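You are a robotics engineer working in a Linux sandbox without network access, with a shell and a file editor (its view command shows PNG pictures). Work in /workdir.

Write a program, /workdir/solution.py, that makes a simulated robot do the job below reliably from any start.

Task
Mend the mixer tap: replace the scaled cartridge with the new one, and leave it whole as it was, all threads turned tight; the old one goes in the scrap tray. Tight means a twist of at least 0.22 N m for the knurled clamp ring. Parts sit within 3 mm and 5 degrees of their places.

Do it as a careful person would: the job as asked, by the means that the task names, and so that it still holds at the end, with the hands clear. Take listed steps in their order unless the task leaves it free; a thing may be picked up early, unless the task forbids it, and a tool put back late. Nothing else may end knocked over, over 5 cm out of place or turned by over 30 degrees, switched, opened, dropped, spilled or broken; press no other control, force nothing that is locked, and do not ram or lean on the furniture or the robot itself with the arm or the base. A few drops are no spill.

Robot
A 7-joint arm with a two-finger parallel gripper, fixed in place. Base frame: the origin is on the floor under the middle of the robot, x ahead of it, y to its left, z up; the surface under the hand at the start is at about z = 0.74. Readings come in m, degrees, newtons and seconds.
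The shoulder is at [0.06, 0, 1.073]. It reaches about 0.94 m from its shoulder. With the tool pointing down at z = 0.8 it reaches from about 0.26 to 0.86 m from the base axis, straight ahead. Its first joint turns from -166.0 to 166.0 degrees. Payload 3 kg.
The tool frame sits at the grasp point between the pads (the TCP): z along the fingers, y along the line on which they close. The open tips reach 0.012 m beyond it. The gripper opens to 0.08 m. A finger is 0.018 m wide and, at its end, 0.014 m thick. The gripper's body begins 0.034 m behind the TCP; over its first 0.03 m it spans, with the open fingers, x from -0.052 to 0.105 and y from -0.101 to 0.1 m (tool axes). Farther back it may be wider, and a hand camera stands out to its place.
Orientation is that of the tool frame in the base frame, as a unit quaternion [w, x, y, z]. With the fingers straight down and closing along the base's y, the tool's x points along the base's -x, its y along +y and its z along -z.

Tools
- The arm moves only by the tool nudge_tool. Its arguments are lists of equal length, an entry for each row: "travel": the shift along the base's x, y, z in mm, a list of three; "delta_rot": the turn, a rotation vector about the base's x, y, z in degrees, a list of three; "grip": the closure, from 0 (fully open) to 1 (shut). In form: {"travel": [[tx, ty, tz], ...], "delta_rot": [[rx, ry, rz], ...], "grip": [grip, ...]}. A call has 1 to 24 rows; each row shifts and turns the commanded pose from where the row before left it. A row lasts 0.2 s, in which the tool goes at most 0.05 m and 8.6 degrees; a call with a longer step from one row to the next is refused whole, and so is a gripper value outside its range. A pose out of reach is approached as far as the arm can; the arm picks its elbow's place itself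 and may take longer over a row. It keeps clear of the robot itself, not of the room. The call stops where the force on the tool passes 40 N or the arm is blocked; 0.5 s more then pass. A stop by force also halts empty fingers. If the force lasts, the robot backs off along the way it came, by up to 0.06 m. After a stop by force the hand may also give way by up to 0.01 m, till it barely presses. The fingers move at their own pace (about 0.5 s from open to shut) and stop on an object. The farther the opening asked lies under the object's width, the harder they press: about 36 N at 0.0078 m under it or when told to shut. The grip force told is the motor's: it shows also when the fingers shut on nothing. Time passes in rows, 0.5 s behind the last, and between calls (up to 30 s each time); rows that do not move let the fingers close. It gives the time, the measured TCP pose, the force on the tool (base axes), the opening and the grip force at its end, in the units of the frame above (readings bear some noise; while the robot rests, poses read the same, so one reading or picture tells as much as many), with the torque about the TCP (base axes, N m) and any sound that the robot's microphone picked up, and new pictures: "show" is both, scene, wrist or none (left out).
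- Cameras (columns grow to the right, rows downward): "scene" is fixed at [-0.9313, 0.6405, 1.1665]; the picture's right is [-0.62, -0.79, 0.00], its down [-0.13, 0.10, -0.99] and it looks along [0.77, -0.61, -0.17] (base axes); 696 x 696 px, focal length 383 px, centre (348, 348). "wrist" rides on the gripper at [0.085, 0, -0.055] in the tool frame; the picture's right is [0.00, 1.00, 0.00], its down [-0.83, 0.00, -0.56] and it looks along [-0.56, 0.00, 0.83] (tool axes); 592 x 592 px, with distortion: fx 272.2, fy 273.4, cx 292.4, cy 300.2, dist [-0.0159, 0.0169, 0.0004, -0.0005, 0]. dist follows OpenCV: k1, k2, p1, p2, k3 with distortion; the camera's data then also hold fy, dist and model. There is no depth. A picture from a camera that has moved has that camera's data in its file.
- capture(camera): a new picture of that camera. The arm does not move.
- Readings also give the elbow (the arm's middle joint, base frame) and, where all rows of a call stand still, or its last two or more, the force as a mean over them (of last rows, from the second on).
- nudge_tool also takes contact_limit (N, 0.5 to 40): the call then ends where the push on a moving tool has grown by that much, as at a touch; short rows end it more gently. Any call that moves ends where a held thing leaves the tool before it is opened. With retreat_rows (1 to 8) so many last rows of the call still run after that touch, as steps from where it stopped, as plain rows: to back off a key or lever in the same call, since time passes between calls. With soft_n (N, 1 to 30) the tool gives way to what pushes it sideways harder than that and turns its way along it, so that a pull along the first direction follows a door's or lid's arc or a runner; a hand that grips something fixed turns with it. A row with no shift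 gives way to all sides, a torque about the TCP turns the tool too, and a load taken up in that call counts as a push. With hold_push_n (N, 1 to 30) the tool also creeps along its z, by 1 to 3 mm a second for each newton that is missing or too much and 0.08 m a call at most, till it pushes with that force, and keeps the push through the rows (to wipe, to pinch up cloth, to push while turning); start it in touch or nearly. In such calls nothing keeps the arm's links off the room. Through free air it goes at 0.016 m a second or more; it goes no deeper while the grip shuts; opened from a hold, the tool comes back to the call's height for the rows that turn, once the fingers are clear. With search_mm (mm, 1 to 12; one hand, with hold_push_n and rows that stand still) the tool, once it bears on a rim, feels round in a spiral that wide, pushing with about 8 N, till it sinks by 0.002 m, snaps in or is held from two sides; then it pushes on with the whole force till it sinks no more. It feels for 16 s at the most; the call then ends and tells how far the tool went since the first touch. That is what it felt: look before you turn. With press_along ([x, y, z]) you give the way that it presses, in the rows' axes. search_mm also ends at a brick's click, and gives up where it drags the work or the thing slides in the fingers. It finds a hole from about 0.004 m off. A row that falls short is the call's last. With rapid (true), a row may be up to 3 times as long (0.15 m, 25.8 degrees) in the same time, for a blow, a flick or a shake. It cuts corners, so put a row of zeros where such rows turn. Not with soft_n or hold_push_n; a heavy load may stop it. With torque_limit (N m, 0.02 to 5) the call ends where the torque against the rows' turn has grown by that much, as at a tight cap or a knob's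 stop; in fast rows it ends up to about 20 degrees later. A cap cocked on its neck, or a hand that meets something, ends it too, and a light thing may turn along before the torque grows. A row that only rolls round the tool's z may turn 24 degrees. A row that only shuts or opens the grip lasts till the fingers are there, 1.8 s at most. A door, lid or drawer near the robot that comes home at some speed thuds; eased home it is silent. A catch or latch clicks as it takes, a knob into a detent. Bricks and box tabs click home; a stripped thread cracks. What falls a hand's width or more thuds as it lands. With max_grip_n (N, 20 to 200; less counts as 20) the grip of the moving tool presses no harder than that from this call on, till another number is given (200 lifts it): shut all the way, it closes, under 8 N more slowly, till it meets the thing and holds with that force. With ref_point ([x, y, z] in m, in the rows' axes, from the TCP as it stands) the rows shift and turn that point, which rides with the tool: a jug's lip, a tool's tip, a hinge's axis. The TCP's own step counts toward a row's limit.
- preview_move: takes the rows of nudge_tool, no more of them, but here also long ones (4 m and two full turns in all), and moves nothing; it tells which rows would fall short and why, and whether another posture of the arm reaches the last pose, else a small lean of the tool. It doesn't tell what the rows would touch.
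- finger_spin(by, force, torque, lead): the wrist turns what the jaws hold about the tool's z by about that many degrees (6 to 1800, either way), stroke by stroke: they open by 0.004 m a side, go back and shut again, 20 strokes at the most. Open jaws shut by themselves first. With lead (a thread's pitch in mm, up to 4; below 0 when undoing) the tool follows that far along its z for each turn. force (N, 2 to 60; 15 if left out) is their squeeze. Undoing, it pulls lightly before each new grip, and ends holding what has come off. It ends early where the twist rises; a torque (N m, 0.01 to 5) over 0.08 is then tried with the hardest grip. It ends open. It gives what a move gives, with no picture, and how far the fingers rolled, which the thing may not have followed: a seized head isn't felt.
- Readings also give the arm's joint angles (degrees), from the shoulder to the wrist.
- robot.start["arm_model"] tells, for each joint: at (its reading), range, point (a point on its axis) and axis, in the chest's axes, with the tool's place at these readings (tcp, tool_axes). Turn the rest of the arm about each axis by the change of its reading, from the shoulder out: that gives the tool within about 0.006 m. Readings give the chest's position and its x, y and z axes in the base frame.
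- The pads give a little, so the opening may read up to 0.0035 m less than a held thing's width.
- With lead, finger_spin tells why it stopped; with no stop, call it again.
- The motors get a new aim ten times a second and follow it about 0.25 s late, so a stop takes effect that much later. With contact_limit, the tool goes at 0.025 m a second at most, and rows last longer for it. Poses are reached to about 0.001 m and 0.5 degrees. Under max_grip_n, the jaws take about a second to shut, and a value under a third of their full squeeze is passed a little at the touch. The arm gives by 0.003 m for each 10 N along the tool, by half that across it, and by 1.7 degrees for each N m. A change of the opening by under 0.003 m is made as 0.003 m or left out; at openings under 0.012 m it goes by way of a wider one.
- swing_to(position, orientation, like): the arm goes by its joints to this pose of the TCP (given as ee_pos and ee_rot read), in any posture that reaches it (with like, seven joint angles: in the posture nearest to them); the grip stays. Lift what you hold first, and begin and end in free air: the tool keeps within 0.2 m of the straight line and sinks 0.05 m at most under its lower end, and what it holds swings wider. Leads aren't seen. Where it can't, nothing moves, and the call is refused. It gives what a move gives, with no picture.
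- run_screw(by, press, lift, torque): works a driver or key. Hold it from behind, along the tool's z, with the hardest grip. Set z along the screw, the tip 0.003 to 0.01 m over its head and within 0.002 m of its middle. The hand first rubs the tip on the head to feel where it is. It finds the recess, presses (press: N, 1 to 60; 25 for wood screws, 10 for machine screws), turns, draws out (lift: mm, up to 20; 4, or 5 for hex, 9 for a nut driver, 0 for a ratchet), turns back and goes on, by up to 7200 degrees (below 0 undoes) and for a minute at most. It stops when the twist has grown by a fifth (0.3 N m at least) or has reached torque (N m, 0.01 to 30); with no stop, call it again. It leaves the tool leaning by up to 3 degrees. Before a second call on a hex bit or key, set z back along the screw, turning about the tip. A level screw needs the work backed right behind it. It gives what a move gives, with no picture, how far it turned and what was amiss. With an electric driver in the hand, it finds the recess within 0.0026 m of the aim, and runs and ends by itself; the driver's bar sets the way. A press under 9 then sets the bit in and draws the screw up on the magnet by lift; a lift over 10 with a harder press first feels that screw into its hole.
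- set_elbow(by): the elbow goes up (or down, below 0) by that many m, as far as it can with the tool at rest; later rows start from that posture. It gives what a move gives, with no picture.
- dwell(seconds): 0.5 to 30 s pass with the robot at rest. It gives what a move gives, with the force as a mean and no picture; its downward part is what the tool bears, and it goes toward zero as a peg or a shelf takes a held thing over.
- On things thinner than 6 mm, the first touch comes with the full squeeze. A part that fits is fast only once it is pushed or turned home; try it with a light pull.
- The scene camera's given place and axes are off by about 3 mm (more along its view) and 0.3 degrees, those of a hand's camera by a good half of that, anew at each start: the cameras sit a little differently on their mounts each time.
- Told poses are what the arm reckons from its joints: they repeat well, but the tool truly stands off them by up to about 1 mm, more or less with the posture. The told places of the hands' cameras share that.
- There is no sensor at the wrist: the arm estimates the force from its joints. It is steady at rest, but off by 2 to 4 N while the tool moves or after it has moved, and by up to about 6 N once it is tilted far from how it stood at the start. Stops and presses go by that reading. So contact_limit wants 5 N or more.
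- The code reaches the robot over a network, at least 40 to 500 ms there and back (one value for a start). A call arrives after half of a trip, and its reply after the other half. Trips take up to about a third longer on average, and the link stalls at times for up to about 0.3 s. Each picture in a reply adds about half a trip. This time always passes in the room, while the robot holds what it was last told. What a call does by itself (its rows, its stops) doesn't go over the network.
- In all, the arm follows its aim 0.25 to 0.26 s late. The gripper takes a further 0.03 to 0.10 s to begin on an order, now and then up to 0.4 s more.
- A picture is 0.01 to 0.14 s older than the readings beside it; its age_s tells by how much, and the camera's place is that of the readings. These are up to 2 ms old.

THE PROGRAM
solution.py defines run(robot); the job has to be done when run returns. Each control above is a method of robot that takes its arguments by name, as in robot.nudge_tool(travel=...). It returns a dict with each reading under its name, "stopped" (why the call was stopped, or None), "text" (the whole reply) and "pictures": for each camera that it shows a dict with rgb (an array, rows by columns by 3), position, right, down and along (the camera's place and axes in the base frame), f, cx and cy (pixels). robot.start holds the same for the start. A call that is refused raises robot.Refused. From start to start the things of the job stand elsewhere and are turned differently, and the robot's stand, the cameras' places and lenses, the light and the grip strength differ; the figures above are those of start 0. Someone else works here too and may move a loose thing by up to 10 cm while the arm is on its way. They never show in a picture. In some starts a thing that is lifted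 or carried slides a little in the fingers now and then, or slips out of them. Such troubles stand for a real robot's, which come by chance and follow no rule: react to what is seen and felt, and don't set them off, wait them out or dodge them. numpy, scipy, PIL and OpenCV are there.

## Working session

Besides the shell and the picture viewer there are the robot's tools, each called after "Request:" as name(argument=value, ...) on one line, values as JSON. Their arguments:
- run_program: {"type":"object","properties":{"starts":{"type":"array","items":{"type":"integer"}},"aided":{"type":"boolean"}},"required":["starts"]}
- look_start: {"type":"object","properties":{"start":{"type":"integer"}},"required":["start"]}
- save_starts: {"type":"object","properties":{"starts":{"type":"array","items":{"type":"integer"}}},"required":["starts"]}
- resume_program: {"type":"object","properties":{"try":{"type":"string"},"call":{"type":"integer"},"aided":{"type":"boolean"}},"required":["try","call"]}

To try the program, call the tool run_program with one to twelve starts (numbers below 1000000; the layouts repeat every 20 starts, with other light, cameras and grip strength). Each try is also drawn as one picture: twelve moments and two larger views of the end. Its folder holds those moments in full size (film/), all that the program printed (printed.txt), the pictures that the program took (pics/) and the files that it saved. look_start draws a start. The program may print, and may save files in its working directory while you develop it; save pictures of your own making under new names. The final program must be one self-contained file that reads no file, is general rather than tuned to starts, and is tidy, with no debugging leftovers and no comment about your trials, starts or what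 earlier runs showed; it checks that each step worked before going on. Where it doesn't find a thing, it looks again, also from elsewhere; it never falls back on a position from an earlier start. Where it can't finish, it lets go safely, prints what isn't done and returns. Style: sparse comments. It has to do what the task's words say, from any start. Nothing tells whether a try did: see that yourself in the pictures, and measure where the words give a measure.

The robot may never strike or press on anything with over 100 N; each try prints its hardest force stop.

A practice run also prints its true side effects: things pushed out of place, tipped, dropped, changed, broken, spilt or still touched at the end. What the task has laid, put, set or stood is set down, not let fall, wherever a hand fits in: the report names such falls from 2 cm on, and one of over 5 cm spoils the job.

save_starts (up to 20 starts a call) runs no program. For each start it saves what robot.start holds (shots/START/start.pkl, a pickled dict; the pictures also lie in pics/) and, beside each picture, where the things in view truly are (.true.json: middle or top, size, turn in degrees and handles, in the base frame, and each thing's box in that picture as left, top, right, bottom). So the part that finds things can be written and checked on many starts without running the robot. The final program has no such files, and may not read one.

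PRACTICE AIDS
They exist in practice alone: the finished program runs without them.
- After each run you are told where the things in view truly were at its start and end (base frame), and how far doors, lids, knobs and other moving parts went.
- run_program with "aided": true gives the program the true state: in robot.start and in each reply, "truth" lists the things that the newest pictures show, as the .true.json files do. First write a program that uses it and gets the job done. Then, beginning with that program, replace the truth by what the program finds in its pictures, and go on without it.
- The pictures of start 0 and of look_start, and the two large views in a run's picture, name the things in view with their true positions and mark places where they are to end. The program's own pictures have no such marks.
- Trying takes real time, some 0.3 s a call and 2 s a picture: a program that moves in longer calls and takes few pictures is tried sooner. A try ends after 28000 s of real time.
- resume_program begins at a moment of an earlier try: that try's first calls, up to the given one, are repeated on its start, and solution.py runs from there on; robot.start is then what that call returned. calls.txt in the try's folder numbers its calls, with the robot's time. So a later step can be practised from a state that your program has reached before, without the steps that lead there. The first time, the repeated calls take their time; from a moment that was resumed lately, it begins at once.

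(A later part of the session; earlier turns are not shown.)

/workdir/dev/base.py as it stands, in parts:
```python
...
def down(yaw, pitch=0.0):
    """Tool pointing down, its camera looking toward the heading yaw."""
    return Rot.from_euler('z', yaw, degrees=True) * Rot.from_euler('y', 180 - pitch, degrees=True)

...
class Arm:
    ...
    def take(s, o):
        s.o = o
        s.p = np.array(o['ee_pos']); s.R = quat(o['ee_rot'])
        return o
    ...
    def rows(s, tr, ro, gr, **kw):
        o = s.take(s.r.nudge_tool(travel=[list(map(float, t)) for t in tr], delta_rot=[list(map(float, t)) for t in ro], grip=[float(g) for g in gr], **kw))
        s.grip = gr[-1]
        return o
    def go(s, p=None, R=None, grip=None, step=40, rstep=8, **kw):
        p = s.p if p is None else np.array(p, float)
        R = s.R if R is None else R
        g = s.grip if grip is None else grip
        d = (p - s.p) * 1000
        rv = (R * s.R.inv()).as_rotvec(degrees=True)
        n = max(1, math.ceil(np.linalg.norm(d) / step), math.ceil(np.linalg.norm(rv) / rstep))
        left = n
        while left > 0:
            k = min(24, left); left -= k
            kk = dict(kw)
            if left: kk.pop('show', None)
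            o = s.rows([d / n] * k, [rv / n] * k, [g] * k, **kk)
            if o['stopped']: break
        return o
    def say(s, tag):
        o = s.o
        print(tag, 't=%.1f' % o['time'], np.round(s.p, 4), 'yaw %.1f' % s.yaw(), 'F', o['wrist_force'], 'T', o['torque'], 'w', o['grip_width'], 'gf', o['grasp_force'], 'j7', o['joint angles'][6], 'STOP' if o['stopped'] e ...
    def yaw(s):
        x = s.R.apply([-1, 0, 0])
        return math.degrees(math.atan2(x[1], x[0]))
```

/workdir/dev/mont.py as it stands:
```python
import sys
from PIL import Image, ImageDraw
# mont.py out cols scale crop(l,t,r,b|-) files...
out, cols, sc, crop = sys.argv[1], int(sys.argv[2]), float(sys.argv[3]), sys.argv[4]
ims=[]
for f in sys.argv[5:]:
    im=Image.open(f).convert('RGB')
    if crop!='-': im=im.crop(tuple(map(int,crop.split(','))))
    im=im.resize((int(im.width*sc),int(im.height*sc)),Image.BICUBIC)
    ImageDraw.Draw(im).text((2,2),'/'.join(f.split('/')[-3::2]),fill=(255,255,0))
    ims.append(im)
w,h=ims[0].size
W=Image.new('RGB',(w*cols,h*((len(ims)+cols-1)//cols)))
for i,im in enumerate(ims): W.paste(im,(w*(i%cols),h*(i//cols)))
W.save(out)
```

```bash
cd /workdir; D=$(ls -d runs/* | tail -1); cat $D/printed.txt | grep -v -e chest -e elbow; ls $D/pics | grep png; python3 dev/mont.py /tmp/c.png 4 0.8 - $(ls $D/pics/*wrist.png | tail -n +2)
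```

```text
over t=3.7 [0.6518 0.3192 0.9199] yaw 44.7 F [-0.1, 2.7, 0.7] T [-0.36, 0.06, -0.05] w 0.0801 gf 0.1 j7 -19.9  
down t=5.0 [0.652  0.3206 0.8825] yaw 45.2 F [0.9, 2.9, -0.6] T [-0.39, 0.02, 0.11] w 0.0801 gf 0.0 j7 -20.1  
shut t=6.6 [0.6529 0.3192 0.8831] yaw 44.9 F [4.7, 0.6, 1.1] T [-0.25, 0.39, 0.08] w 0.0435 gf 35.9 j7 -20.1  
time: 6.6
ee_pos: [0.6529, 0.3192, 0.8831]
ee_rot: [0.002, -0.382, 0.924, -0.002]
wrist_force: [4.7, 0.6, 1.1]
mean force: [3.73, 0.78, 0.38]
torque: [-0.25, 0.39, 0.08]
grip_width: 0.0435
grasp_force: 35.9
joint angles: [35.5, 34.5, -8.1, 98.2, 5.9, 47.6, -20.1]
joints allow a turn about the tool's z of: [160.0, -220.0]
heard: pop
pull t=7.6 [0.6527 0.319  0.8835] yaw 44.9 F [6.2, 1.4, -3.3] T [-0.28, 0.37, 0.08] w 0.0435 gf 36.5 j7 -20.0  
pull t=8.5 [0.6532 0.3193 0.8865] yaw 44.9 F [5.0, 1.1, -3.9] T [-0.37, 0.21, 0.15] w 0.0435 gf 36.2 j7 -19.9  
pull t=9.4 [0.6528 0.3191 0.8891] yaw 44.9 F [5.0, 0.7, -2.7] T [-0.28, 0.28, -0.09] w 0.0435 gf 36.2 j7 -19.9  
pull t=10.3 [0.6523 0.3212 0.8938] yaw 44.9 F [0.7, 0.5, -2.5] T [-0.22, 0.01, -0.03] w 0.0435 gf 35.8 j7 -19.8  
pull t=11.2 [0.6521 0.32   0.8964] yaw 44.9 F [0.0, 2.0, -2.6] T [-0.09, -0.01, 0.04] w 0.0435 gf 35.5 j7 -19.8  
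pull t=12.1 [0.6522 0.3202 0.9   ] yaw 44.9 F [0.9, 3.4, -2.9] T [-0.48, 0.0, -0.15] w 0.0435 gf 35.9 j7 -19.8  
up t=13.8 [0.6524 0.3205 0.9405] yaw 44.9 F [0.5, 2.7, -3.5] T [-0.31, -0.12, -0.14] w 0.0435 gf 36.3 j7 -19.3  
    {'name': 'new cartridge', 'centre': [0.387, 0.384, 0.774], 'size': [0.035, 0.037, 0.068], 'yaw': 45.0, 'tilt': 0, 'foot_top_z': [0.74, 0.808]}
    {'name': 'mixer shroud', 'centre': [0.652, 0.32, 0.858], 'size': [0.047, 0.047, 0.019], 'yaw': -45.0, 'tilt': 0, 'foot_top_z': [0.848, 0.867]}
    {'name': 'mixer lever', 'centre': [0.626, 0.296, 0.942], 'size': [0.044, 0.114, 0.03], 'yaw': -45.0, 'tilt': 0, 'foot_top_z': [0.926, 0.957]}
    {'name': 'mixer tap body', 'centre': [0.633, 0.301, 0.794], 'size': [0.15, 0.163, 0.108], 'yaw': -45.0, 'tilt': 0, 'foot_top_z': [0.74, 0.848]}
    {'name': 'mixer tap leaflet', 'centre': [0.782, 0.511, 0.873], 'size': [0.42, 0.193, 0.265], 'yaw': -61.0, 'tilt': 0, 'foot_top_z': [0.74, 1.005]}
low t=17.6 [0.6879 0.1573 0.7703] yaw 45.2 F [-0.2, 1.5, 0.1] T [-0.11, -0.04, 0.15] w 0.0435 gf 36.1 j7 -37.6  
set t=20.1 [0.6878 0.1579 0.7598] yaw 44.7 F [0.6, 1.7, -1.0] T [-0.06, -0.03, 0.17] w 0.0435 gf 36.1 j7 -36.8 STOP stopped in row 9: the force on the tool changed by as much as was asked; the commanded pose now lies on the row's line, as far along as the tool got
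time: 20.1
ee_pos: [0.6878, 0.1579, 0.7598]
ee_rot: [0.002, -0.38, 0.925, -0.004]
wrist_force: [0.6, 1.7, -1.0]
torque: [-0.06, -0.03, 0.17]
grip_width: 0.0435
grasp_force: 36.1
joint angles: [22.4, 44.6, -8.5, 102.6, 10.1, 33.3, -36.8]
joints allow a turn about the tool's z of: [180.0, -210.0]
stopped in row 9: the force on the tool changed by as much as was asked; the commanded pose now lies on the row's line, as far along as the tool got
    {'name': 'mixer lever', 'centre': [0.662, 0.134, 0.761], 'size': [0.044, 0.114, 0.03], 'yaw': -45.0, 'tilt': 1, 'foot_top_z': [0.746, 0.776]}
free t=22.6 [0.6872 0.1572 0.8301] yaw 45.3 F [1.4, 3.4, -1.5] T [-0.33, 0.01, -0.19] w 0.0795 gf 0.1 j7 -36.6  
    {'name': 'mixer lever', 'centre': [0.665, 0.131, 0.755], 'size': [0.044, 0.114, 0.03], 'yaw': -41.0, 'tilt': 0, 'foot_top_z': [0.74, 0.77]}
shroud t=26.8 [0.651  0.3197 0.8945] yaw 45.0 F [0.9, 2.5, 1.2] T [-0.31, 0.1, -0.01] w 0.0795 gf 0.0 j7 -20.1  
    {'name': 'new cartridge', 'centre': [0.387, 0.384, 0.774], 'size': [0.035, 0.037, 0.068], 'yaw': 45.0, 'tilt': 0, 'foot_top_z': [0.74, 0.808]}
    {'name': 'knurled clamp ring', 'centre': [0.652, 0.32, 0.85], 'size': [0.041, 0.041, 0.019], 'yaw': -45.0, 'tilt': 0, 'foot_top_z': [0.841, 0.86]}
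    {'name': 'mixer shroud', 'centre': [0.652, 0.32, 0.858], 'size': [0.047, 0.047, 0.019], 'yaw': -45.0, 'tilt': 0, 'foot_top_z': [0.848, 0.867]}
    {'name': 'mixer lever', 'centre': [0.665, 0.131, 0.755], 'size': [0.044, 0.114, 0.03], 'yaw': -41.0, 'tilt': 0, 'foot_top_z': [0.74, 0.77]}
    {'name': 'scaled cartridge', 'centre': [0.651, 0.319, 0.845], 'size': [0.035, 0.037, 0.068], 'yaw': -45.0, 'tilt': 0, 'foot_top_z': [0.811, 0.879]}
    {'name': 'mixer tap body', 'centre': [0.633, 0.301, 0.794], 'size': [0.15, 0.163, 0.108], 'yaw': -45.0, 'tilt': 0, 'foot_top_z': [0.74, 0.848]}
    {'name': 'mixer tap leaflet', 'centre': [0.782, 0.511, 0.873], 'size': [0.42, 0.193, 0.265], 'yaw': -61.0, 'tilt': 0, 'foot_top_z': [0.74, 1.005]}
down t=28.4 [0.6521 0.3204 0.8608] yaw 45.0 F [0.7, 2.4, 0.8] T [-0.26, 0.24, 0.18] w 0.0795 gf 0.1 j7 -20.1  
shut t=29.9 [0.653  0.3197 0.8612] yaw 45.0 F [3.7, -0.6, 1.1] T [-0.14, 0.14, 0.08] w 0.0465 gf 36.6 j7 -20.1  
pull t=31.0 [0.653  0.3196 0.8617] yaw 45.0 F [6.1, 1.1, -3.5] T [-0.01, -0.06, 0.04] w 0.0465 gf 35.8 j7 -20.2  
pull t=31.9 [0.653  0.3196 0.8617] yaw 45.0 F [7.6, 1.8, -7.6] T [0.01, -0.11, 0.03] w 0.0465 gf 36.2 j7 -20.2  
pull t=32.8 [0.6526 0.319  0.8619] yaw 45.0 F [8.0, 1.7, -12.2] T [0.1, -0.19, 0.02] w 0.0465 gf 35.4 j7 -20.2  
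pull t=33.7 [0.6519 0.3209 0.8736] yaw 45.0 F [1.5, 2.4, -1.0] T [-0.27, -0.1, 0.15] w 0.0465 gf 35.9 j7 -19.9  
up t=35.4 [0.6527 0.3195 0.9201] yaw 45.0 F [0.6, 2.4, -1.3] T [-0.18, 0.01, -0.06] w 0.0465 gf 36.0 j7 -19.4  
    {'name': 'new cartridge', 'centre': [0.387, 0.384, 0.774], 'size': [0.035, 0.037, 0.068], 'yaw': 45.0, 'tilt': 0, 'foot_top_z': [0.74, 0.808]}
    {'name': 'knurled clamp ring', 'centre': [0.652, 0.32, 0.85], 'size': [0.041, 0.041, 0.019], 'yaw': -45.0, 'tilt': 0, 'foot_top_z': [0.841, 0.86]}
    {'name': 'mixer shroud', 'centre': [0.651, 0.32, 0.916], 'size': [0.047, 0.047, 0.019], 'yaw': -45.0, 'tilt': 0, 'foot_top_z': [0.907, 0.926]}
    {'name': 'mixer lever', 'centre': [0.665, 0.131, 0.755], 'size': [0.044, 0.114, 0.03], 'yaw': -41.0, 'tilt': 0, 'foot_top_z': [0.74, 0.77]}
    {'name': 'scaled cartridge', 'centre': [0.651, 0.319, 0.845], 'size': [0.035, 0.037, 0.068], 'yaw': -45.0, 'tilt': 0, 'foot_top_z': [0.811, 0.879]}
    {'name': 'mixer tap body', 'centre': [0.633, 0.301, 0.794], 'size': [0.15, 0.163, 0.108], 'yaw': -45.0, 'tilt': 0, 'foot_top_z': [0.74, 0.848]}
    {'name': 'mixer tap leaflet', 'centre': [0.782, 0.511, 0.873], 'size': [0.42, 0.193, 0.265], 'yaw': -61.0, 'tilt': 0, 'foot_top_z': [0.74, 1.005]}
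000_scene.png
000_wrist.png
004_wrist.png
013_wrist.png
017_wrist.png
019_wrist.png
023_wrist.png
026_wrist.png
032_wrist.png
```

View /tmp/c.png

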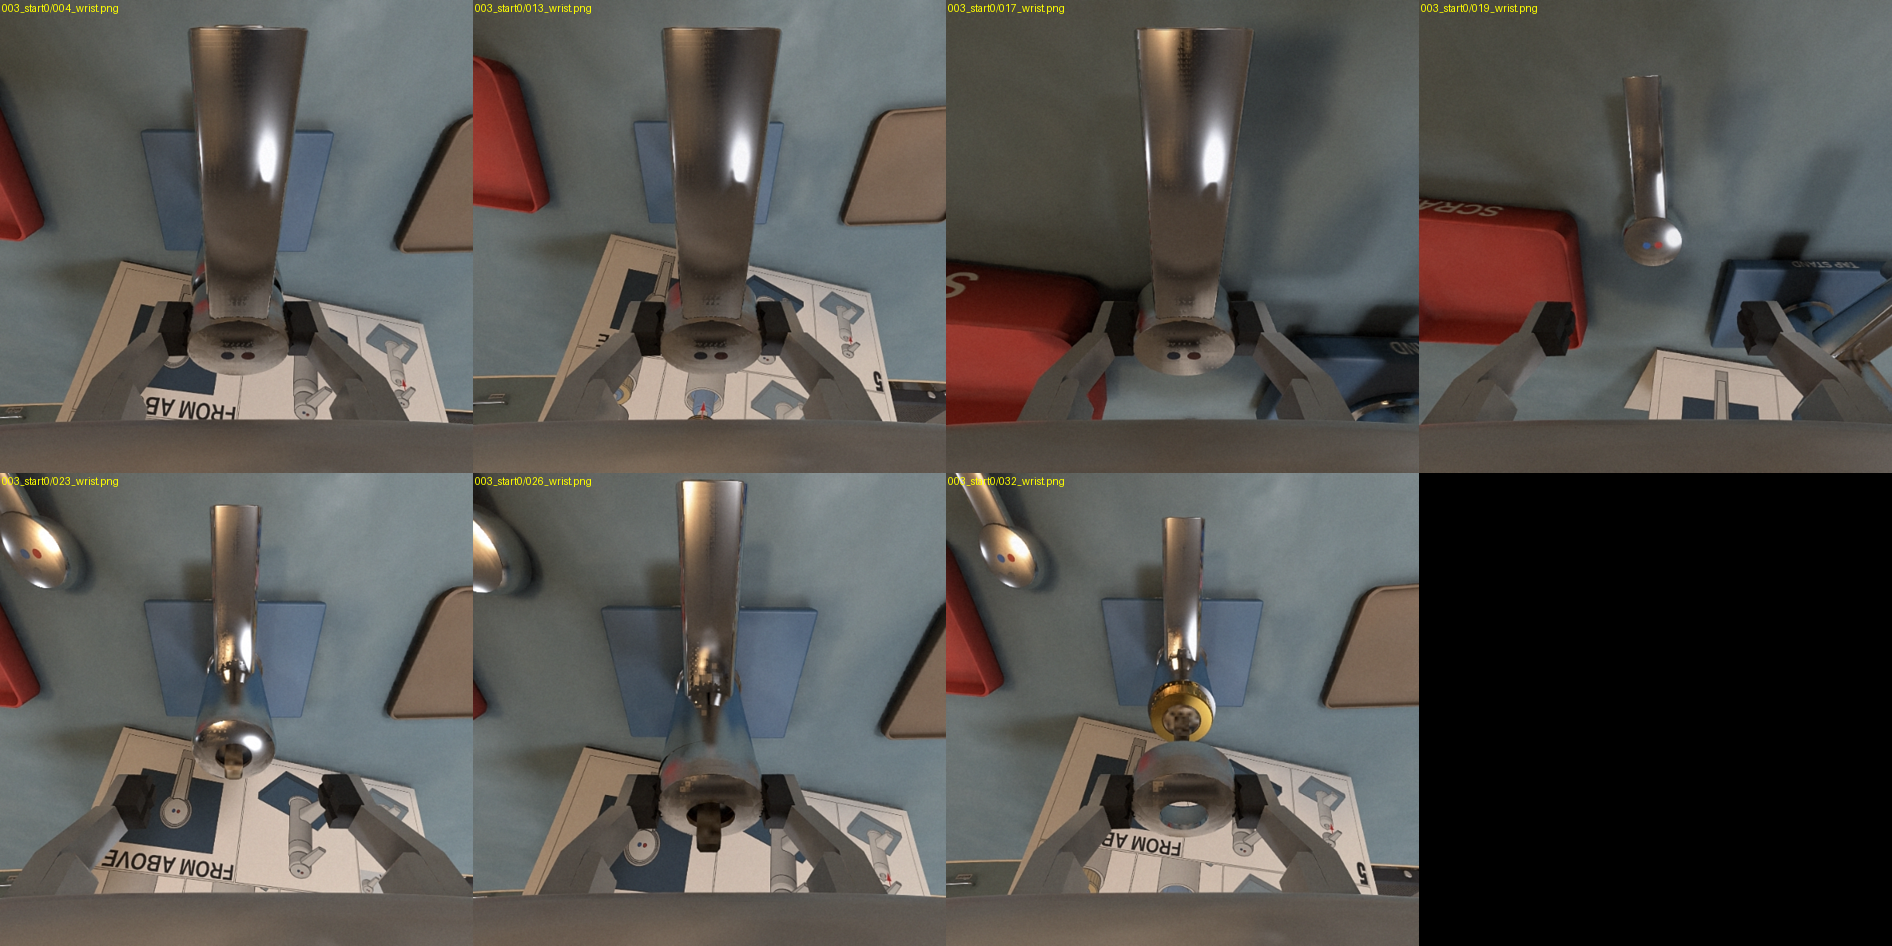

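```bash
cd /workdir; tail -3 runs/003_start0/calls.txt; cat >> dev/base.py <<'EOF'
def truth(o, *names):
    for t in o.get('truth', []):
        if not names or any(n in t['name'] for n in names): print('   ', t['name'], *[t.get(k) for k in ('centre','yaw','tilt','foot_top_z')])
def extra(o):
    keep = [l for l in o['text'].split('\n') if not l.startswith(('time','ee_','wrist_f','torque:','grip_w','grasp_f','joint','elbow','chest'))]
    if keep: print('   >', ' | '.join(keep))
Z = np.array([0,0,1.]); O = np.zeros(3)
def frame(yaw):
    f = np.array([math.cos(math.radians(yaw)), math.sin(math.radians(yaw)), 0]); return f, np.array([-f[1], f[0], 0])
EOF
cat > dev/e3.py <<'EOF'
def run(robot):
    a = Arm(robot); a.grip = 1
    c = np.array([0.652, 0.32, 0.0]); yaw = 45
    f, l = frame(yaw)
    R = down(yaw)
    p = c - 0.16*f + 0.02*l
    a.go(p + Z*0.92, R)
    o = a.go(p + Z*0.77, R, step=30); a.say('low')
    for z in (0.757, 0.754, 0.752, 0.750):
        o = a.go(p + Z*z, R, step=3); a.say('set'); extra(o)
    a.rows([O], [O], [0]); 
    o = a.go(p + Z*0.80, R, step=30, show='wrist'); a.say('free'); truth(o, 'shroud')
    a.go(p + Z*0.92, R)
    o = a.go(c + Z*0.92, R)
    o = a.go(c + Z*0.88, R, show='wrist')
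    a.go(c + Z*0.862, R, step=15); a.say('down')
    o = a.take(robot.finger_spin(by=-360, force=40, lead=-1.5, torque=0.8)); a.say('spin'); extra(o)
    o = a.take(robot.capture(camera='wrist')); truth(o, 'ring')
    o = a.take(robot.finger_spin(by=-360, force=20, lead=-1.5)); a.say('spin'); extra(o)
    o = a.take(robot.capture(camera='wrist')); truth(o, 'ring')
EOF
cat dev/base.py dev/e3.py > solution.py
```

```text
24 32.8 s nudge_tool
25 33.7 s nudge_tool
26 35.4 s nudge_tool
```

Request:
resume_program(try="003_start0", call=26, aided=true)

```text
start 0: the program crashed; ended at 78 s after 14 calls; force stops 1, the hardest at 45 N; side effects: none; picture: runs/004_start0/film.png
truly, at the start (base frame, m): new cartridge middle [0.387, 0.384, 0.774], turned 45.0 degrees; mixer shroud middle [0.652, 0.32, 0.858], turned -45.0 degrees; mixer lever middle [0.627, 0.295, 0.883], turned -45.0 degrees; spare parts tray middle [0.479, 0.482, 0.745], turned -42.0 degrees
truly, at the end (base frame, m): new cartridge middle [0.387, 0.384, 0.774], turned 45.0 degrees; knurled clamp ring middle [0.652, 0.32, 0.852], turned -44.0 degrees; mixer shroud middle [0.523, 0.221, 0.749], turned -44.0 degrees; mixer lever middle [0.665, 0.131, 0.755], turned -41.0 degrees; scaled cartridge middle [0.651, 0.319, 0.845], turned -45.0 degrees; mixer tap body middle [0.633, 0.301, 0.794], turned -45.0 degrees; mixer tap leaflet middle [0.782, 0.511, 0.873], turned -61.0 degrees; spare parts tray middle [0.479, 0.482, 0.745], turned -42.0 degrees; scrap tray middle [0.822, 0.092, 0.755], turned -50.0 degrees; folded pyjama top middle [0.705, 0.311, 0.447], turned 46.0 degrees; folded pyjama top middle [0.703, 0.324, 0.426], turned 44.0 degrees; linen tray middle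 [0.677, 0.344, 0.421], turned 45.0 degrees
low t=38.9 [0.5238 0.222  0.7701] yaw 44.9 F [3.4, 1.9, -0.5] T [-0.14, 0.35, 0.09] w 0.0465 gf 35.8 j7 -25.3  
set t=40.7 [0.5266 0.2221 0.7644] yaw 45.1 F [-2.3, 1.9, 13.2] T [0.09, -0.73, 0.16] w 0.0465 gf 35.8 j7 -25.9  
set t=42.2 [0.5256 0.2208 0.7621] yaw 45.3 F [-9.1, -1.5, 31.5] T [0.59, -1.65, 0.44] w 0.0465 gf 36.5 j7 -26.5  
set t=43.4 [0.5265 0.2211 0.7609] yaw 45.5 F [-1.3, -0.5, 0.0] T [0.0, -0.16, 0.21] w 0.0465 gf 36.5 j7 -26.7 STOP stopped in row 3: the force on the tool passed its limit at 45 N (the readings are from after the stop); the commanded pose is now the measured one
   > stops so far: 1, the hardest at 45 N | stopped in row 3: the force on the tool passed its limit at 45 N (the readings are from after the stop); the commanded pose is now the measured one
set t=45.0 [0.5247 0.2207 0.7532] yaw 45.2 F [-3.0, -0.3, 7.2] T [-0.01, -0.23, 0.23] w 0.0465 gf 35.5 j7 -26.0  
   > stops so far: 1, the hardest at 45 N
free t=47.6 [0.5249 0.2212 0.7977] yaw 44.7 F [2.1, 1.8, -0.8] T [-0.24, 0.41, 0.12] w 0.0795 gf 0.0 j7 -24.0  
    mixer shroud [0.523, 0.221, 0.749] -44.0 0 [0.74, 0.759]
down t=53.2 [0.6522 0.3207 0.8626] yaw 45.0 F [1.0, 1.2, 0.9] T [-0.2, -0.04, 0.05] w 0.0795 gf 0.1 j7 -19.8  
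spin t=78.0 [0.6536 0.3181 0.8636] yaw -134.4 F [1.4, 1.0, 0.8] T [-0.15, 0.19, 0.02] w 0.0612 gf 0.1 j7 -181.3  
   > mean force: [1.51, 1.01, 1.04] | stops so far: 1, the hardest at 45 N | fingers rolled: -360.0 | strokes: 3
Traceback (most recent call last):
  File "solution.py", line 77, in run
    o = a.take(robot.capture(camera='wrist')); truth(o, 'ring')
  File "solution.py", line 22, in take
    s.p = np.array(o['ee_pos']); s.R = quat(o['ee_rot'])
                   ~^^^^^^^^^^
KeyError: 'ee_pos'
```

```bash
cd /workdir; tail -4 runs/004_start0/calls.txt; cat > dev/e3.py <<'EOF'
def run(robot):
    a = Arm(robot); a.grip = 1 - robot.start['grip_width']/0.08
    c = np.array([0.652, 0.32, 0.0]); yaw = 45
    f, l = frame(yaw)
    R = down(yaw)
    o = robot.capture(camera='wrist'); print(o.keys(), o['text']); truth(o, 'ring')
    for i in range(5):
        o = a.take(robot.finger_spin(by=-360, force=20, lead=-1.5)); a.say('spin'); extra(o)
        o = robot.capture(camera='wrist'); truth(o, 'ring')
        if a.o['grasp_force'] > 5: break
EOF
cat dev/base.py dev/e3.py > solution.py
```

```text
37 52.0 s nudge_tool
38 53.2 s nudge_tool
39 78.0 s finger_spin
40 78.2 s capture
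```

Request:
resume_program(try="004_start0", call=39, aided=true)

```text
start 0: the program ran to its end; ended at 167 s after 7 calls; force stops 1, the hardest at 45 N; side effects: bt ring is still touched; picture: runs/005_start0/film.png
truly, at the start (base frame, m): new cartridge middle [0.387, 0.384, 0.774], turned 45.0 degrees; mixer shroud middle [0.652, 0.32, 0.858], turned -45.0 degrees; mixer lever middle [0.627, 0.295, 0.883], turned -45.0 degrees; spare parts tray middle [0.479, 0.482, 0.745], turned -42.0 degrees
truly, at the end (base frame, m): new cartridge middle [0.387, 0.384, 0.774], turned 45.0 degrees; knurled clamp ring middle [0.652, 0.32, 0.86], turned 156.0 degrees; mixer shroud middle [0.521, 0.223, 0.749], turned -44.0 degrees; mixer lever middle [0.665, 0.131, 0.755], turned -41.0 degrees; scaled cartridge middle [0.651, 0.319, 0.845], turned -45.0 degrees; scrap tray top [0.822, 0.092, 0.744], turned -50.0 degrees; mixer tap body middle [0.633, 0.301, 0.794], turned -45.0 degrees; mixer tap leaflet middle [0.782, 0.511, 0.873], turned -61.0 degrees; spare parts tray middle [0.479, 0.482, 0.745], turned -42.0 degrees; scrap tray middle [0.822, 0.092, 0.755], turned -50.0 degrees; folded pyjama top middle [0.705, 0.311, 0.447], turned 46.0 degrees; folded pyjama top middle [0.703, 0.324, 0.426], turned 44.0 degrees
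dict_keys(['stopped', 'text', 'taken', 'truth', 'pictures']) taken
    knurled clamp ring [0.652, 0.32, 0.852] -44.0 0 [0.842, 0.861]
spin t=113.0 [0.6536 0.3178 0.8648] yaw -134.7 F [2.2, 1.4, 0.3] T [-0.22, 0.13, 0.21] w 0.0615 gf 0.0 j7 -179.2  
   > mean force: [2.2, 1.32, 0.3] | stops so far: 1, the hardest at 45 N | fingers rolled: -360.0 | strokes: 3
    knurled clamp ring [0.652, 0.32, 0.853] -44.0 0 [0.844, 0.863]
spin t=147.6 [0.6532 0.3172 0.8656] yaw -134.6 F [3.3, 2.9, 0.4] T [-0.33, 0.18, 0.0] w 0.0615 gf 0.0 j7 -178.1  
   > mean force: [3.32, 2.92, 0.39] | stops so far: 1, the hardest at 45 N | fingers rolled: -360.0 | strokes: 3
    knurled clamp ring [0.652, 0.32, 0.855] -44.0 0 [0.845, 0.864]
spin t=166.3 [0.6535 0.317  0.8713] yaw -114.5 F [0.5, 1.3, -2.6] T [-0.16, 0.07, -0.02] w 0.0405 gf 17.8 j7 -196.3 STOP it has come off its thread and is still held
   > stops so far: 1, the hardest at 45 N | fingers rolled: -200.0 | strokes: 2 | stopped: it has come off its thread and is still held
    knurled clamp ring [0.652, 0.32, 0.861] 156.0 2 [0.85, 0.871]
```

```bash
cd /workdir; tail -2 runs/005_start0/calls.txt; cat > dev/e4.py <<'EOF'
def run(robot):
    a = Arm(robot); a.grip = 1
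    c = np.array([0.652, 0.32, 0.0]); yaw = 45
    f, l = frame(yaw)
    R = down(yaw)
    o = a.go(a.p + Z*0.05, step=10, show='wrist'); a.say('up'); truth(o, 'ring')
    a.go(None, down(-40)); o = a.go(c + Z*0.93, R, show='wrist'); truth(o, 'ring')
    p = c - 0.1*f + 0.15*l
    a.go(p + Z*0.92, R)
    o = a.go(p + Z*0.78, R, step=30); a.say('low')
    for z in (0.768, 0.765, 0.762):
        o = a.go(p + Z*z, R, step=3, show='wrist'); a.say('set'); extra(o); truth(o, 'ring')
        if o['wrist_force'][2] > 4: break
    a.rows([O], [O], [0]); 
    o = a.go(p + Z*0.80, R, step=30, show='wrist'); a.say('free'); truth(o, 'ring')
    a.go(p + Z*0.92, R)
    o = a.go(c + Z*0.92, R)
    o = a.go(c + Z*0.89, R, show='wrist')
    a.go(c + Z*0.862, R, step=15); a.say('down')
    o = a.rows([O], [O], [1], show='wrist'); a.say('shut'); extra(o)
    for i in range(6):
        o = a.rows([Z*3], [O], [1]); a.say('pull'); extra(o)
    o = a.go(c + Z*0.93, R, step=10, show='wrist'); a.say('up'); truth(o, 'cart')
    p = np.array([0.822, 0.092, 0])
    a.go(p + Z*0.93, R); a.say('scrap')
    o = a.go(p + Z*0.805, R); a.say('scrap')
    o = a.go(p + Z*0.795, R, step=3, show='wrist'); a.say('scrap'); truth(o, 'cart')
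    a.rows([O], [O], [0]); 
    o = a.go(p + Z*0.86, R, step=30, show='wrist'); a.say('free'); truth(o, 'cart')
    a.go(p + Z*0.93, R)
    o = a.go(c + Z*0.87, R, show='wrist')
    o = a.go(c + Z*0.88 + 0.06*f, R, show='wrist')
    o = a.go(c + Z*0.88 + 0.09*f, R, show='wrist')
    o = a.go(c + Z*0.88, R)
    o = a.go(c + Z*0.88 - 0.04*l, down(yaw-90), show='wrist')
    o = a.go(c + Z*0.88 - 0.04*f, down(yaw-180), show='wrist')
EOF
cat dev/base.py dev/e4.py > solution.py
```

```text
45 166.3 s finger_spin
46 166.5 s capture
```

Request:
resume_program(try="005_start0", call=45, aided=true)

```text
start 0: the program ran to its end; ended at 230 s after 47 calls; force stops 0; side effects: none; picture: runs/006_start0/film.png
truly, at the start (base frame, m): new cartridge middle [0.387, 0.384, 0.774], turned 45.0 degrees; mixer shroud middle [0.652, 0.32, 0.858], turned -45.0 degrees; mixer lever middle [0.627, 0.295, 0.883], turned -45.0 degrees; spare parts tray middle [0.479, 0.482, 0.745], turned -42.0 degrees
truly, at the end (base frame, m): new cartridge middle [0.387, 0.384, 0.774], turned 45.0 degrees; mixer shroud middle [0.521, 0.223, 0.749], turned -44.0 degrees; mixer lever middle [0.665, 0.131, 0.755], turned -41.0 degrees; scaled cartridge middle [0.651, 0.319, 0.845], turned -45.0 degrees; mixer tap body middle [0.633, 0.301, 0.794], turned -45.0 degrees; mixer tap leaflet middle [0.782, 0.511, 0.873], turned -61.0 degrees; spare parts tray middle [0.479, 0.482, 0.745], turned -42.0 degrees; scrap tray middle [0.822, 0.092, 0.755], turned -50.0 degrees; folded pyjama top middle [0.705, 0.311, 0.447], turned 46.0 degrees
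 degrees) | stops so far: 1, the hardest at 45 N
    knurled clamp ring [0.635, 0.288, 0.888] -175.0 2 [0.878, 0.898]
free t=194.7 [0.6349 0.2846 0.8973] yaw -84.7 F [-0.2, 2.4, -1.9] T [-0.28, -0.22, 0.02] w 0.0801 gf 0.1 j7 -209.0  
    knurled clamp ring [0.693, -0.361, 0.028] 163.0 87 [0.001, 0.055]
down t=198.6 [0.6348 0.2848 0.8971] yaw -84.7 F [-0.8, 2.9, -2.0] T [-0.27, -0.22, -0.03] w 0.0801 gf 0.0 j7 -209.0  
shut t=199.9 [0.6348 0.2848 0.8971] yaw -84.7 F [-0.8, 2.8, -2.0] T [-0.26, -0.23, -0.03] w 0.0 gf 27.9 j7 -209.0  
   > mean force: [-0.81, 2.85, -1.97] | stops so far: 1, the hardest at 45 N
pull t=200.9 [0.6348 0.2847 0.9001] yaw -84.6 F [1.1, 2.1, -1.4] T [-0.36, -0.12, -0.25] w 0.0 gf 27.8 j7 -209.0  
   > stops so far: 1, the hardest at 45 N
pull t=201.8 [0.6348 0.2847 0.903 ] yaw -84.6 F [-0.2, 3.2, -1.5] T [-0.07, 0.03, 0.19] w 0.0 gf 29.0 j7 -209.0  
   > stops so far: 1, the hardest at 45 N
pull t=202.7 [0.6346 0.2848 0.9058] yaw -84.6 F [1.5, 2.1, -0.3] T [-0.28, 0.14, 0.13] w 0.0 gf 28.2 j7 -209.0  
   > stops so far: 1, the hardest at 45 N
pull t=203.6 [0.6345 0.2846 0.9086] yaw -84.6 F [2.4, 2.6, -0.5] T [-0.42, 0.12, -0.05] w 0.0 gf 28.3 j7 -209.0  
   > stops so far: 1, the hardest at 45 N
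pull t=204.5 [0.6345 0.2849 0.9122] yaw -84.6 F [1.7, 2.3, 0.0] T [-0.25, 0.08, -0.07] w 0.0 gf 28.2 j7 -209.0  
   > stops so far: 1, the hardest at 45 N
pull t=205.4 [0.6346 0.2848 0.9148] yaw -84.6 F [0.3, 2.7, -0.8] T [-0.48, -0.02, 0.0] w 0.0 gf 28.1 j7 -209.0  
   > stops so far: 1, the hardest at 45 N
up t=206.3 [0.6345 0.2848 0.9146] yaw -84.6 F [0.3, 2.7, -0.8] T [-0.47, -0.02, 0.0] w 0.0 gf 28.3 j7 -209.0  
    new cartridge [0.387, 0.384, 0.774] 45.0 0 [0.74, 0.808]
    scaled cartridge [0.651, 0.319, 0.845] -45.0 0 [0.811, 0.879]
scrap t=207.3 [0.6345 0.2848 0.9146] yaw -84.6 F [0.3, 2.7, -0.8] T [-0.48, -0.01, -0.01] w 0.0 gf 27.3 j7 -209.0  
scrap t=208.2 [0.6337 0.2838 0.914 ] yaw -84.7 F [0.6, 4.7, -0.5] T [-0.45, -0.09, -0.1] w 0.0 gf 27.7 j7 -208.8  
scrap t=219.8 [0.657  0.2331 0.9035] yaw -89.5 F [2.6, 3.0, 0.2] T [-0.33, 0.31, 0.19] w 0.0 gf 28.5 j7 -208.8  
    new cartridge [0.387, 0.384, 0.774] 45.0 0 [0.74, 0.808]
    scaled cartridge [0.651, 0.319, 0.845] -45.0 0 [0.811, 0.879]
free t=222.1 [0.657  0.2331 0.9035] yaw -89.5 F [2.6, 3.0, 0.2] T [-0.34, 0.31, 0.19] w 0.0801 gf 0.2 j7 -208.8  
    new cartridge [0.387, 0.384, 0.774] 45.0 0 [0.74, 0.808]
    scaled cartridge [0.651, 0.319, 0.845] -45.0 0 [0.811, 0.879]
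```

```bash
cd /workdir; D=$(ls -d runs/* | tail -1); head -12 $D/printed.txt; ls $D/pics | grep png | tr '\n' ' '; python3 dev/mont.py /tmp/c.png 5 0.9 100,130,500,530 $(ls $D/pics/*wrist.png | tail -n 15)
```

```text
up t=168.2 [0.6535 0.3172 0.9214] yaw -114.5 F [0.6, 1.2, -2.1] T [-0.03, -0.09, -0.17] w 0.0402 gf 35.4 j7 -198.0  
    knurled clamp ring [0.652, 0.32, 0.911] 156.0 2 [0.9, 0.921]
    knurled clamp ring [0.653, 0.321, 0.912] -176.0 2 [0.902, 0.922]
low t=173.1 [0.6532 0.3172 0.922 ] yaw -87.0 F [1.7, -0.7, -1.0] T [0.05, 0.02, 0.17] w 0.0402 gf 35.4 j7 -208.5  
set t=184.5 [0.6416 0.2912 0.9025] yaw -85.5 F [2.7, 1.2, 0.0] T [-0.26, 0.31, 0.24] w 0.0402 gf 35.4 j7 -208.9  
   > out of reach, approached as far as the arm can: row 8 (row 8: joint 7 at its end (1 is at the shoulder); short by 0.003 m and 2.0 degrees) | stops so far: 1, the hardest at 45 N
    knurled clamp ring [0.641, 0.294, 0.893] -175.0 1 [0.883, 0.903]
set t=188.2 [0.6422 0.2885 0.9016] yaw -85.5 F [1.2, 1.9, -1.1] T [-0.15, 0.23, 0.15] w 0.0402 gf 35.6 j7 -209.0  
   > out of reach, approached as far as the arm can: row 1 (row 1: joint 7 at its end (1 is at the shoulder); short by 0.003 m and 2.0 degrees) | stops so far: 1, the hardest at 45 N
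    knurled clamp ring [0.642, 0.292, 0.892] -175.0 1 [0.882, 0.902]
set t=192.5 [0.6349 0.2848 0.8972] yaw -85.1 F [2.2, 2.1, 0.3] T [-0.24, 0.18, 0.22] w 0.0402 gf 35.4 j7 -208.8  
   > out of reach, approached as far as the arm can: row 3 (row 3: joint 7 at its end (1 is at the shoulder); short by 0.004 m and 3.0 degrees) | stops so far: 1, the hardest at 45 N
064_wrist.png 066_wrist.png 073_wrist.png 078_wrist.png 082_wrist.png 084_wrist.png 088_wrist.png 090_wrist.png 097_wrist.png 106_wrist.png 108_wrist.png 110_wrist.png 111_wrist.png 112_wrist.png 114_wrist.png 115_wrist.png 
```

View /tmp/c.png

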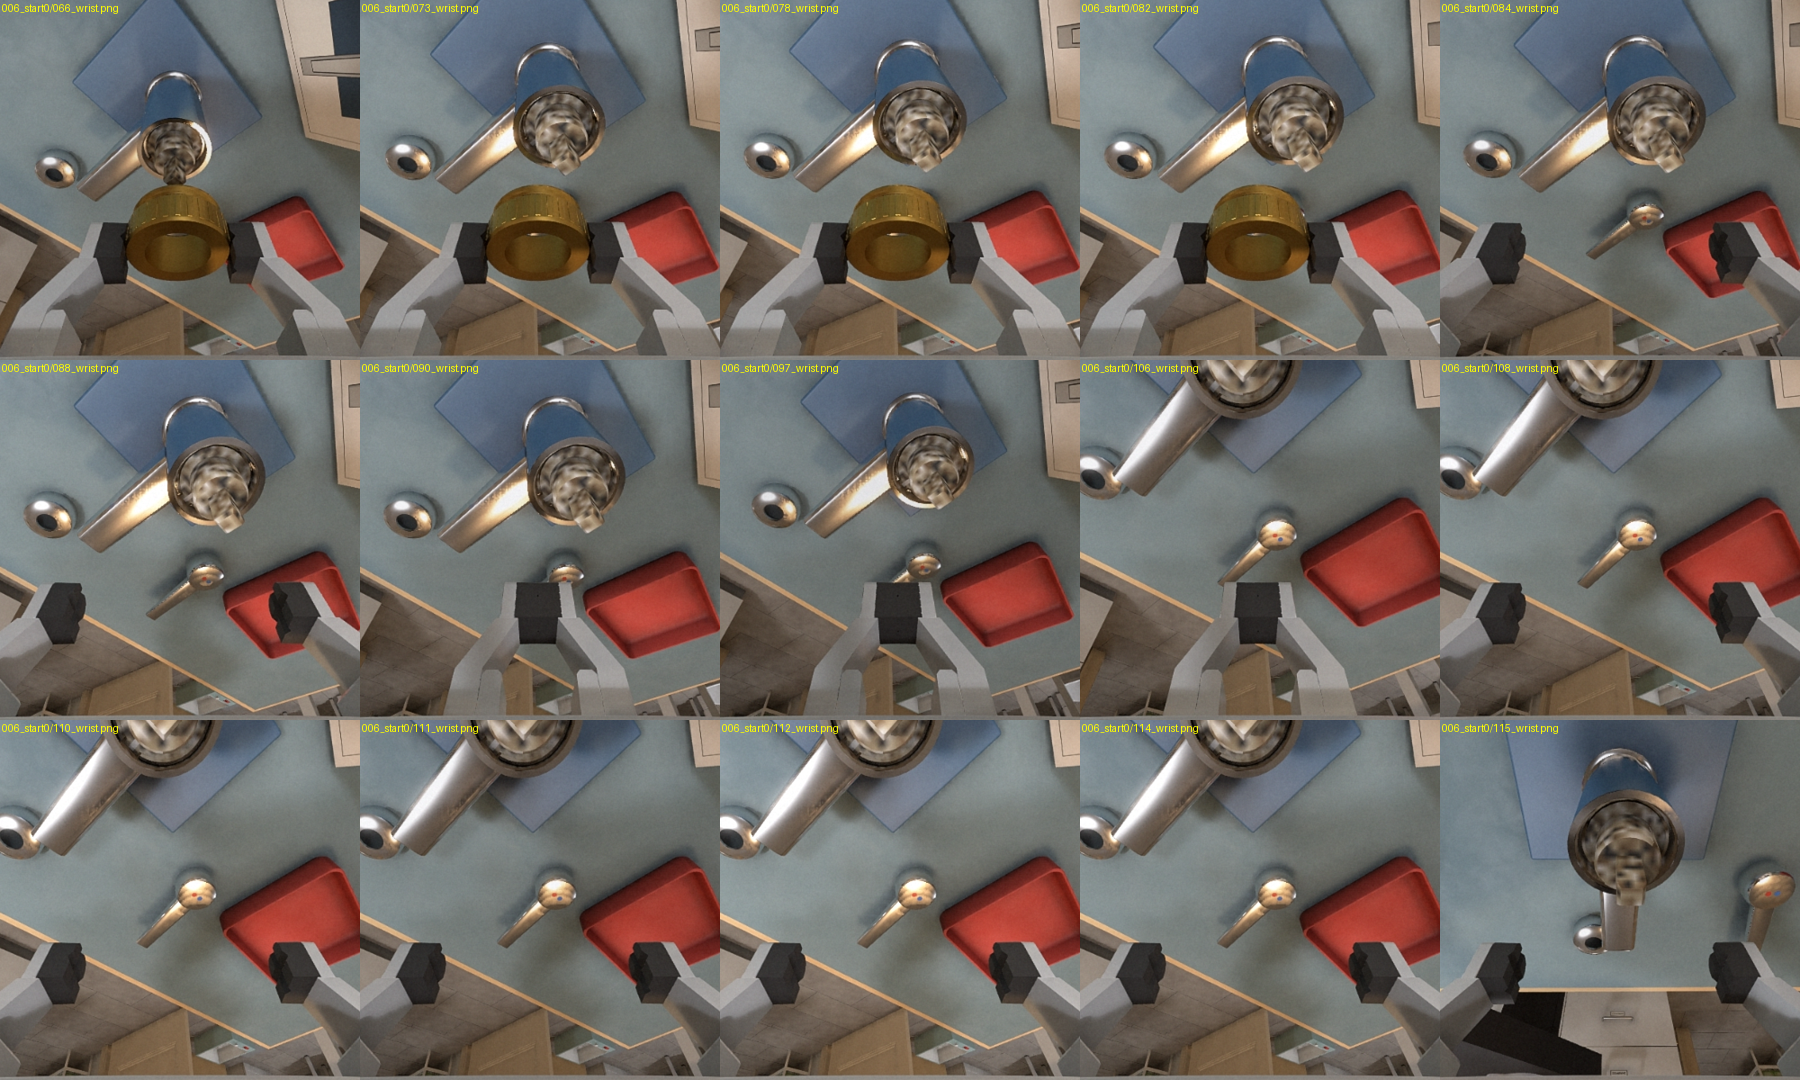

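```bash
cd /workdir; python3 - <<'EOF'
s=open('dev/base.py').read()
i=s.index("    def go(s"); j=s.index("    def say(")
s=s[:i]+'''    def go(s, p=None, yaw=None, pitch=0.0, grip=None, step=40, rstep=8, **kw):
        p = s.p if p is None else np.array(p, float)
        y0 = s.yaw()
        yaw = y0 if yaw is None else yaw
        g = s.grip if grip is None else grip
        d = (p - s.p) * 1000
        lean0 = (Rot.from_euler('z', -y0, degrees=True) * s.R * down(0).inv()).as_rotvec(degrees=True)
        lean1 = np.array([0, -pitch, 0.0])
        n = max(1, math.ceil(np.linalg.norm(d) / step), math.ceil(math.hypot(yaw - y0, np.linalg.norm(lean1 - lean0)) / rstep))
        Rs = [Rot.from_euler('z', y0 + (yaw - y0) * k / n, degrees=True) * Rot.from_rotvec(lean0 + (lean1 - lean0) * k / n, degrees=True) for k in range(n + 1)]
        rv = [(Rs[k + 1] * Rs[k].inv()).as_rotvec(degrees=True) for k in range(n)]
        for k in range(0, n, 24):
            m = min(24, n - k)
            kk = dict(kw)
            if k + m < n: kk.pop('show', None)
            o = s.rows([d / n] * m, rv[k:k + m], [g] * m, **kk)
            if o['stopped'] or 'out of reach' in o['text']: break
        if 'out of reach' in o['text']: raise RuntimeError(o['text'])
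        return o
'''+s[j:]
i=s.index("    def yaw(s)"); j=s.index("def truth(")
s=s[:i]+'''    def yaw(s):
        x = s.R.apply([-1, 0, 0])
        y = math.degrees(math.atan2(x[1], x[0]))
        est = math.degrees(math.atan2(s.p[1], s.p[0] - 0.06)) - s.o['joint angles'][6]
        return y + 360 * round((est - y) / 360)
'''+s[j:]
s=s.replace("'joint','elbow'","'joint','stops so','elbow'")
open('dev/base.py','w').write(s)
s=open('dev/e4.py').read()
s=s.replace("R = down(yaw)","R = yaw").replace("a.go(None, down(-40)); ","").replace("down(yaw-90)","yaw-90").replace("down(yaw-180)","yaw+180").replace("    o = a.go(c + Z*0.88 - 0.04*f, yaw+180","    o = a.go(c + Z*0.88 + 0.04*l, yaw+90, show='wrist')\n    o = a.go(c + Z*0.88 - 0.04*f, yaw+180")
open('dev/e4.py','w').write(s)
EOF
cat dev/base.py dev/e4.py > solution.py
```

```text
(no output)
```

Request:
resume_program(try="005_start0", call=45, aided=true)

```text
start 0: the program ran to its end; ended at 227 s after 35 calls; force stops 0; side effects: none; picture: runs/007_start0/film.png
truly, at the start (base frame, m): new cartridge middle [0.387, 0.384, 0.774], turned 45.0 degrees; mixer shroud middle [0.652, 0.32, 0.858], turned -45.0 degrees; mixer lever middle [0.627, 0.295, 0.883], turned -45.0 degrees; spare parts tray middle [0.479, 0.482, 0.745], turned -42.0 degrees
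truly, at the end (base frame, m): new cartridge middle [0.387, 0.384, 0.774], turned 45.0 degrees; knurled clamp ring middle [0.474, 0.357, 0.75], turned -45.0 degrees; mixer shroud middle [0.521, 0.223, 0.749], turned -44.0 degrees; mixer lever middle [0.665, 0.131, 0.755], turned -41.0 degrees; scaled cartridge middle [0.821, 0.092, 0.778], turned -45.0 degrees; mixer tap body middle [0.633, 0.301, 0.794], turned -45.0 degrees; mixer tap leaflet middle [0.782, 0.511, 0.873], turned -61.0 degrees; spare parts tray middle [0.479, 0.482, 0.745], turned -42.0 degrees; scrap tray middle [0.822, 0.092, 0.755], turned -50.0 degrees; folded pyjama top middle [0.705, 0.311, 0.447], turned 46.0 degrees
.4  
    knurled clamp ring [0.474, 0.357, 0.758] -44.0 1 [0.748, 0.768]
set t=181.3 [0.4748 0.3556 0.7644] yaw 45.1 F [0.7, 0.2, -0.1] T [-0.04, 0.17, 0.23] w 0.0402 gf 35.7 j7 7.2  
    knurled clamp ring [0.474, 0.357, 0.754] -44.0 1 [0.744, 0.764]
set t=182.3 [0.4749 0.3556 0.7621] yaw 44.9 F [-0.2, 1.7, -0.6] T [-0.18, -0.1, 0.32] w 0.0402 gf 35.0 j7 7.1  
    knurled clamp ring [0.473, 0.357, 0.751] -44.0 1 [0.742, 0.761]
free t=184.7 [0.4753 0.3549 0.8001] yaw 44.9 F [1.0, 3.0, -1.9] T [-0.38, 0.11, -0.11] w 0.0801 gf 0.1 j7 5.6  
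    knurled clamp ring [0.474, 0.357, 0.75] -45.0 0 [0.74, 0.759]
down t=190.1 [0.6524 0.3204 0.861 ] yaw 45.0 F [1.2, 3.2, 3.1] T [-0.4, 0.23, 0.27] w 0.0801 gf 0.0 j7 -10.3  
shut t=191.4 [0.6534 0.3193 0.8615] yaw 44.9 F [2.5, 1.4, 2.2] T [-0.53, 0.2, 0.26] w 0.024 gf 35.8 j7 -10.3  
   > mean force: [1.87, 2.33, 2.72]
pull t=192.4 [0.6531 0.3192 0.8629] yaw 44.9 F [4.3, 1.6, -0.6] T [-0.52, 0.26, 0.14] w 0.024 gf 35.6 j7 -10.3  
pull t=193.3 [0.653  0.3191 0.866 ] yaw 44.9 F [3.6, 0.8, -2.0] T [-0.39, 0.01, 0.12] w 0.024 gf 36.4 j7 -10.4  
pull t=194.2 [0.653  0.3192 0.8687] yaw 44.9 F [4.3, 1.5, -3.1] T [-0.28, 0.23, -0.05] w 0.024 gf 35.8 j7 -10.4  
pull t=195.1 [0.6528 0.3192 0.8725] yaw 44.9 F [3.1, 0.7, -3.9] T [-0.26, -0.24, 0.03] w 0.024 gf 36.4 j7 -10.5  
pull t=196.1 [0.6531 0.3192 0.8752] yaw 44.9 F [3.6, 2.5, -3.4] T [-0.46, -0.12, -0.01] w 0.024 gf 35.8 j7 -10.5  
pull t=196.9 [0.6526 0.3192 0.8791] yaw 44.9 F [3.7, 1.7, -3.4] T [-0.48, -0.09, 0.05] w 0.024 gf 35.6 j7 -10.5  
up t=198.9 [0.6513 0.321  0.9304] yaw 45.0 F [0.6, 2.8, -2.5] T [-0.27, -0.19, -0.12] w 0.024 gf 35.8 j7 -11.3  
    new cartridge [0.387, 0.384, 0.774] 45.0 0 [0.74, 0.808]
    scaled cartridge [0.649, 0.321, 0.914] -45.0 1 [0.879, 0.948]
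scrap t=201.3 [0.822  0.0924 0.9297] yaw 44.7 F [0.9, 1.8, 0.4] T [-0.36, 0.01, 0.06] w 0.024 gf 36.0 j7 -34.6  
scrap t=202.9 [0.8218 0.0914 0.8059] yaw 45.0 F [-0.6, 3.2, -0.7] T [-0.31, -0.23, 0.18] w 0.024 gf 36.0 j7 -34.9  
scrap t=204.4 [0.8221 0.0925 0.795 ] yaw 45.0 F [1.7, 1.7, 2.9] T [-0.03, -0.05, 0.19] w 0.024 gf 36.1 j7 -34.9  
    new cartridge [0.387, 0.384, 0.774] 45.0 0 [0.74, 0.808]
    scaled cartridge [0.821, 0.093, 0.779] -45.0 1 [0.744, 0.813]
free t=207.3 [0.8223 0.0919 0.8605] yaw 45.0 F [0.4, 1.3, -1.2] T [0.07, 0.08, 0.25] w 0.0798 gf 0.0 j7 -35.1  
    new cartridge [0.387, 0.384, 0.774] 45.0 0 [0.74, 0.808]
    scaled cartridge [0.821, 0.092, 0.778] -45.0 0 [0.744, 0.812]
```

```bash
cd /workdir; D=$(ls -d runs/* | tail -1); head -12 $D/printed.txt; ls $D/pics | grep png | tr '\n' ' '; python3 dev/mont.py /tmp/c.png 5 0.9 100,80,500,480 $(ls $D/pics/*wrist.png | tail -n 15)
```

```text
up t=168.2 [0.6527 0.3169 0.9215] yaw 245.5 F [0.8, 1.2, -2.2] T [-0.13, 0.08, -0.06] w 0.0402 gf 35.7 j7 -197.4  
    knurled clamp ring [0.652, 0.319, 0.911] 156.0 1 [0.901, 0.921]
    knurled clamp ring [0.653, 0.321, 0.918] -44.0 1 [0.908, 0.928]
low t=178.6 [0.4758 0.3559 0.7795] yaw 45.2 F [1.5, 0.8, -1.4] T [-0.25, 0.03, 0.05] w 0.0402 gf 35.2 j7 6.6  
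set t=180.1 [0.4756 0.3554 0.7685] yaw 45.0 F [0.8, 1.5, -0.3] T [-0.02, 0.12, 0.11] w 0.0402 gf 35.9 j7 6.4  
    knurled clamp ring [0.474, 0.357, 0.758] -44.0 1 [0.748, 0.768]
set t=181.3 [0.4748 0.3556 0.7644] yaw 45.1 F [0.7, 0.2, -0.1] T [-0.04, 0.17, 0.23] w 0.0402 gf 35.7 j7 7.2  
    knurled clamp ring [0.474, 0.357, 0.754] -44.0 1 [0.744, 0.764]
set t=182.3 [0.4749 0.3556 0.7621] yaw 44.9 F [-0.2, 1.7, -0.6] T [-0.18, -0.1, 0.32] w 0.0402 gf 35.0 j7 7.1  
    knurled clamp ring [0.473, 0.357, 0.751] -44.0 1 [0.742, 0.761]
free t=184.7 [0.4753 0.3549 0.8001] yaw 44.9 F [1.0, 3.0, -1.9] T [-0.38, 0.11, -0.11] w 0.0801 gf 0.1 j7 5.6  
    knurled clamp ring [0.474, 0.357, 0.75] -45.0 0 [0.74, 0.759]
065_wrist.png 067_wrist.png 071_wrist.png 072_wrist.png 073_wrist.png 075_wrist.png 079_wrist.png 081_wrist.png 089_wrist.png 092_wrist.png 094_wrist.png 097_wrist.png 098_wrist.png 099_wrist.png 101_wrist.png 102_wrist.png 104_wrist.png 
```

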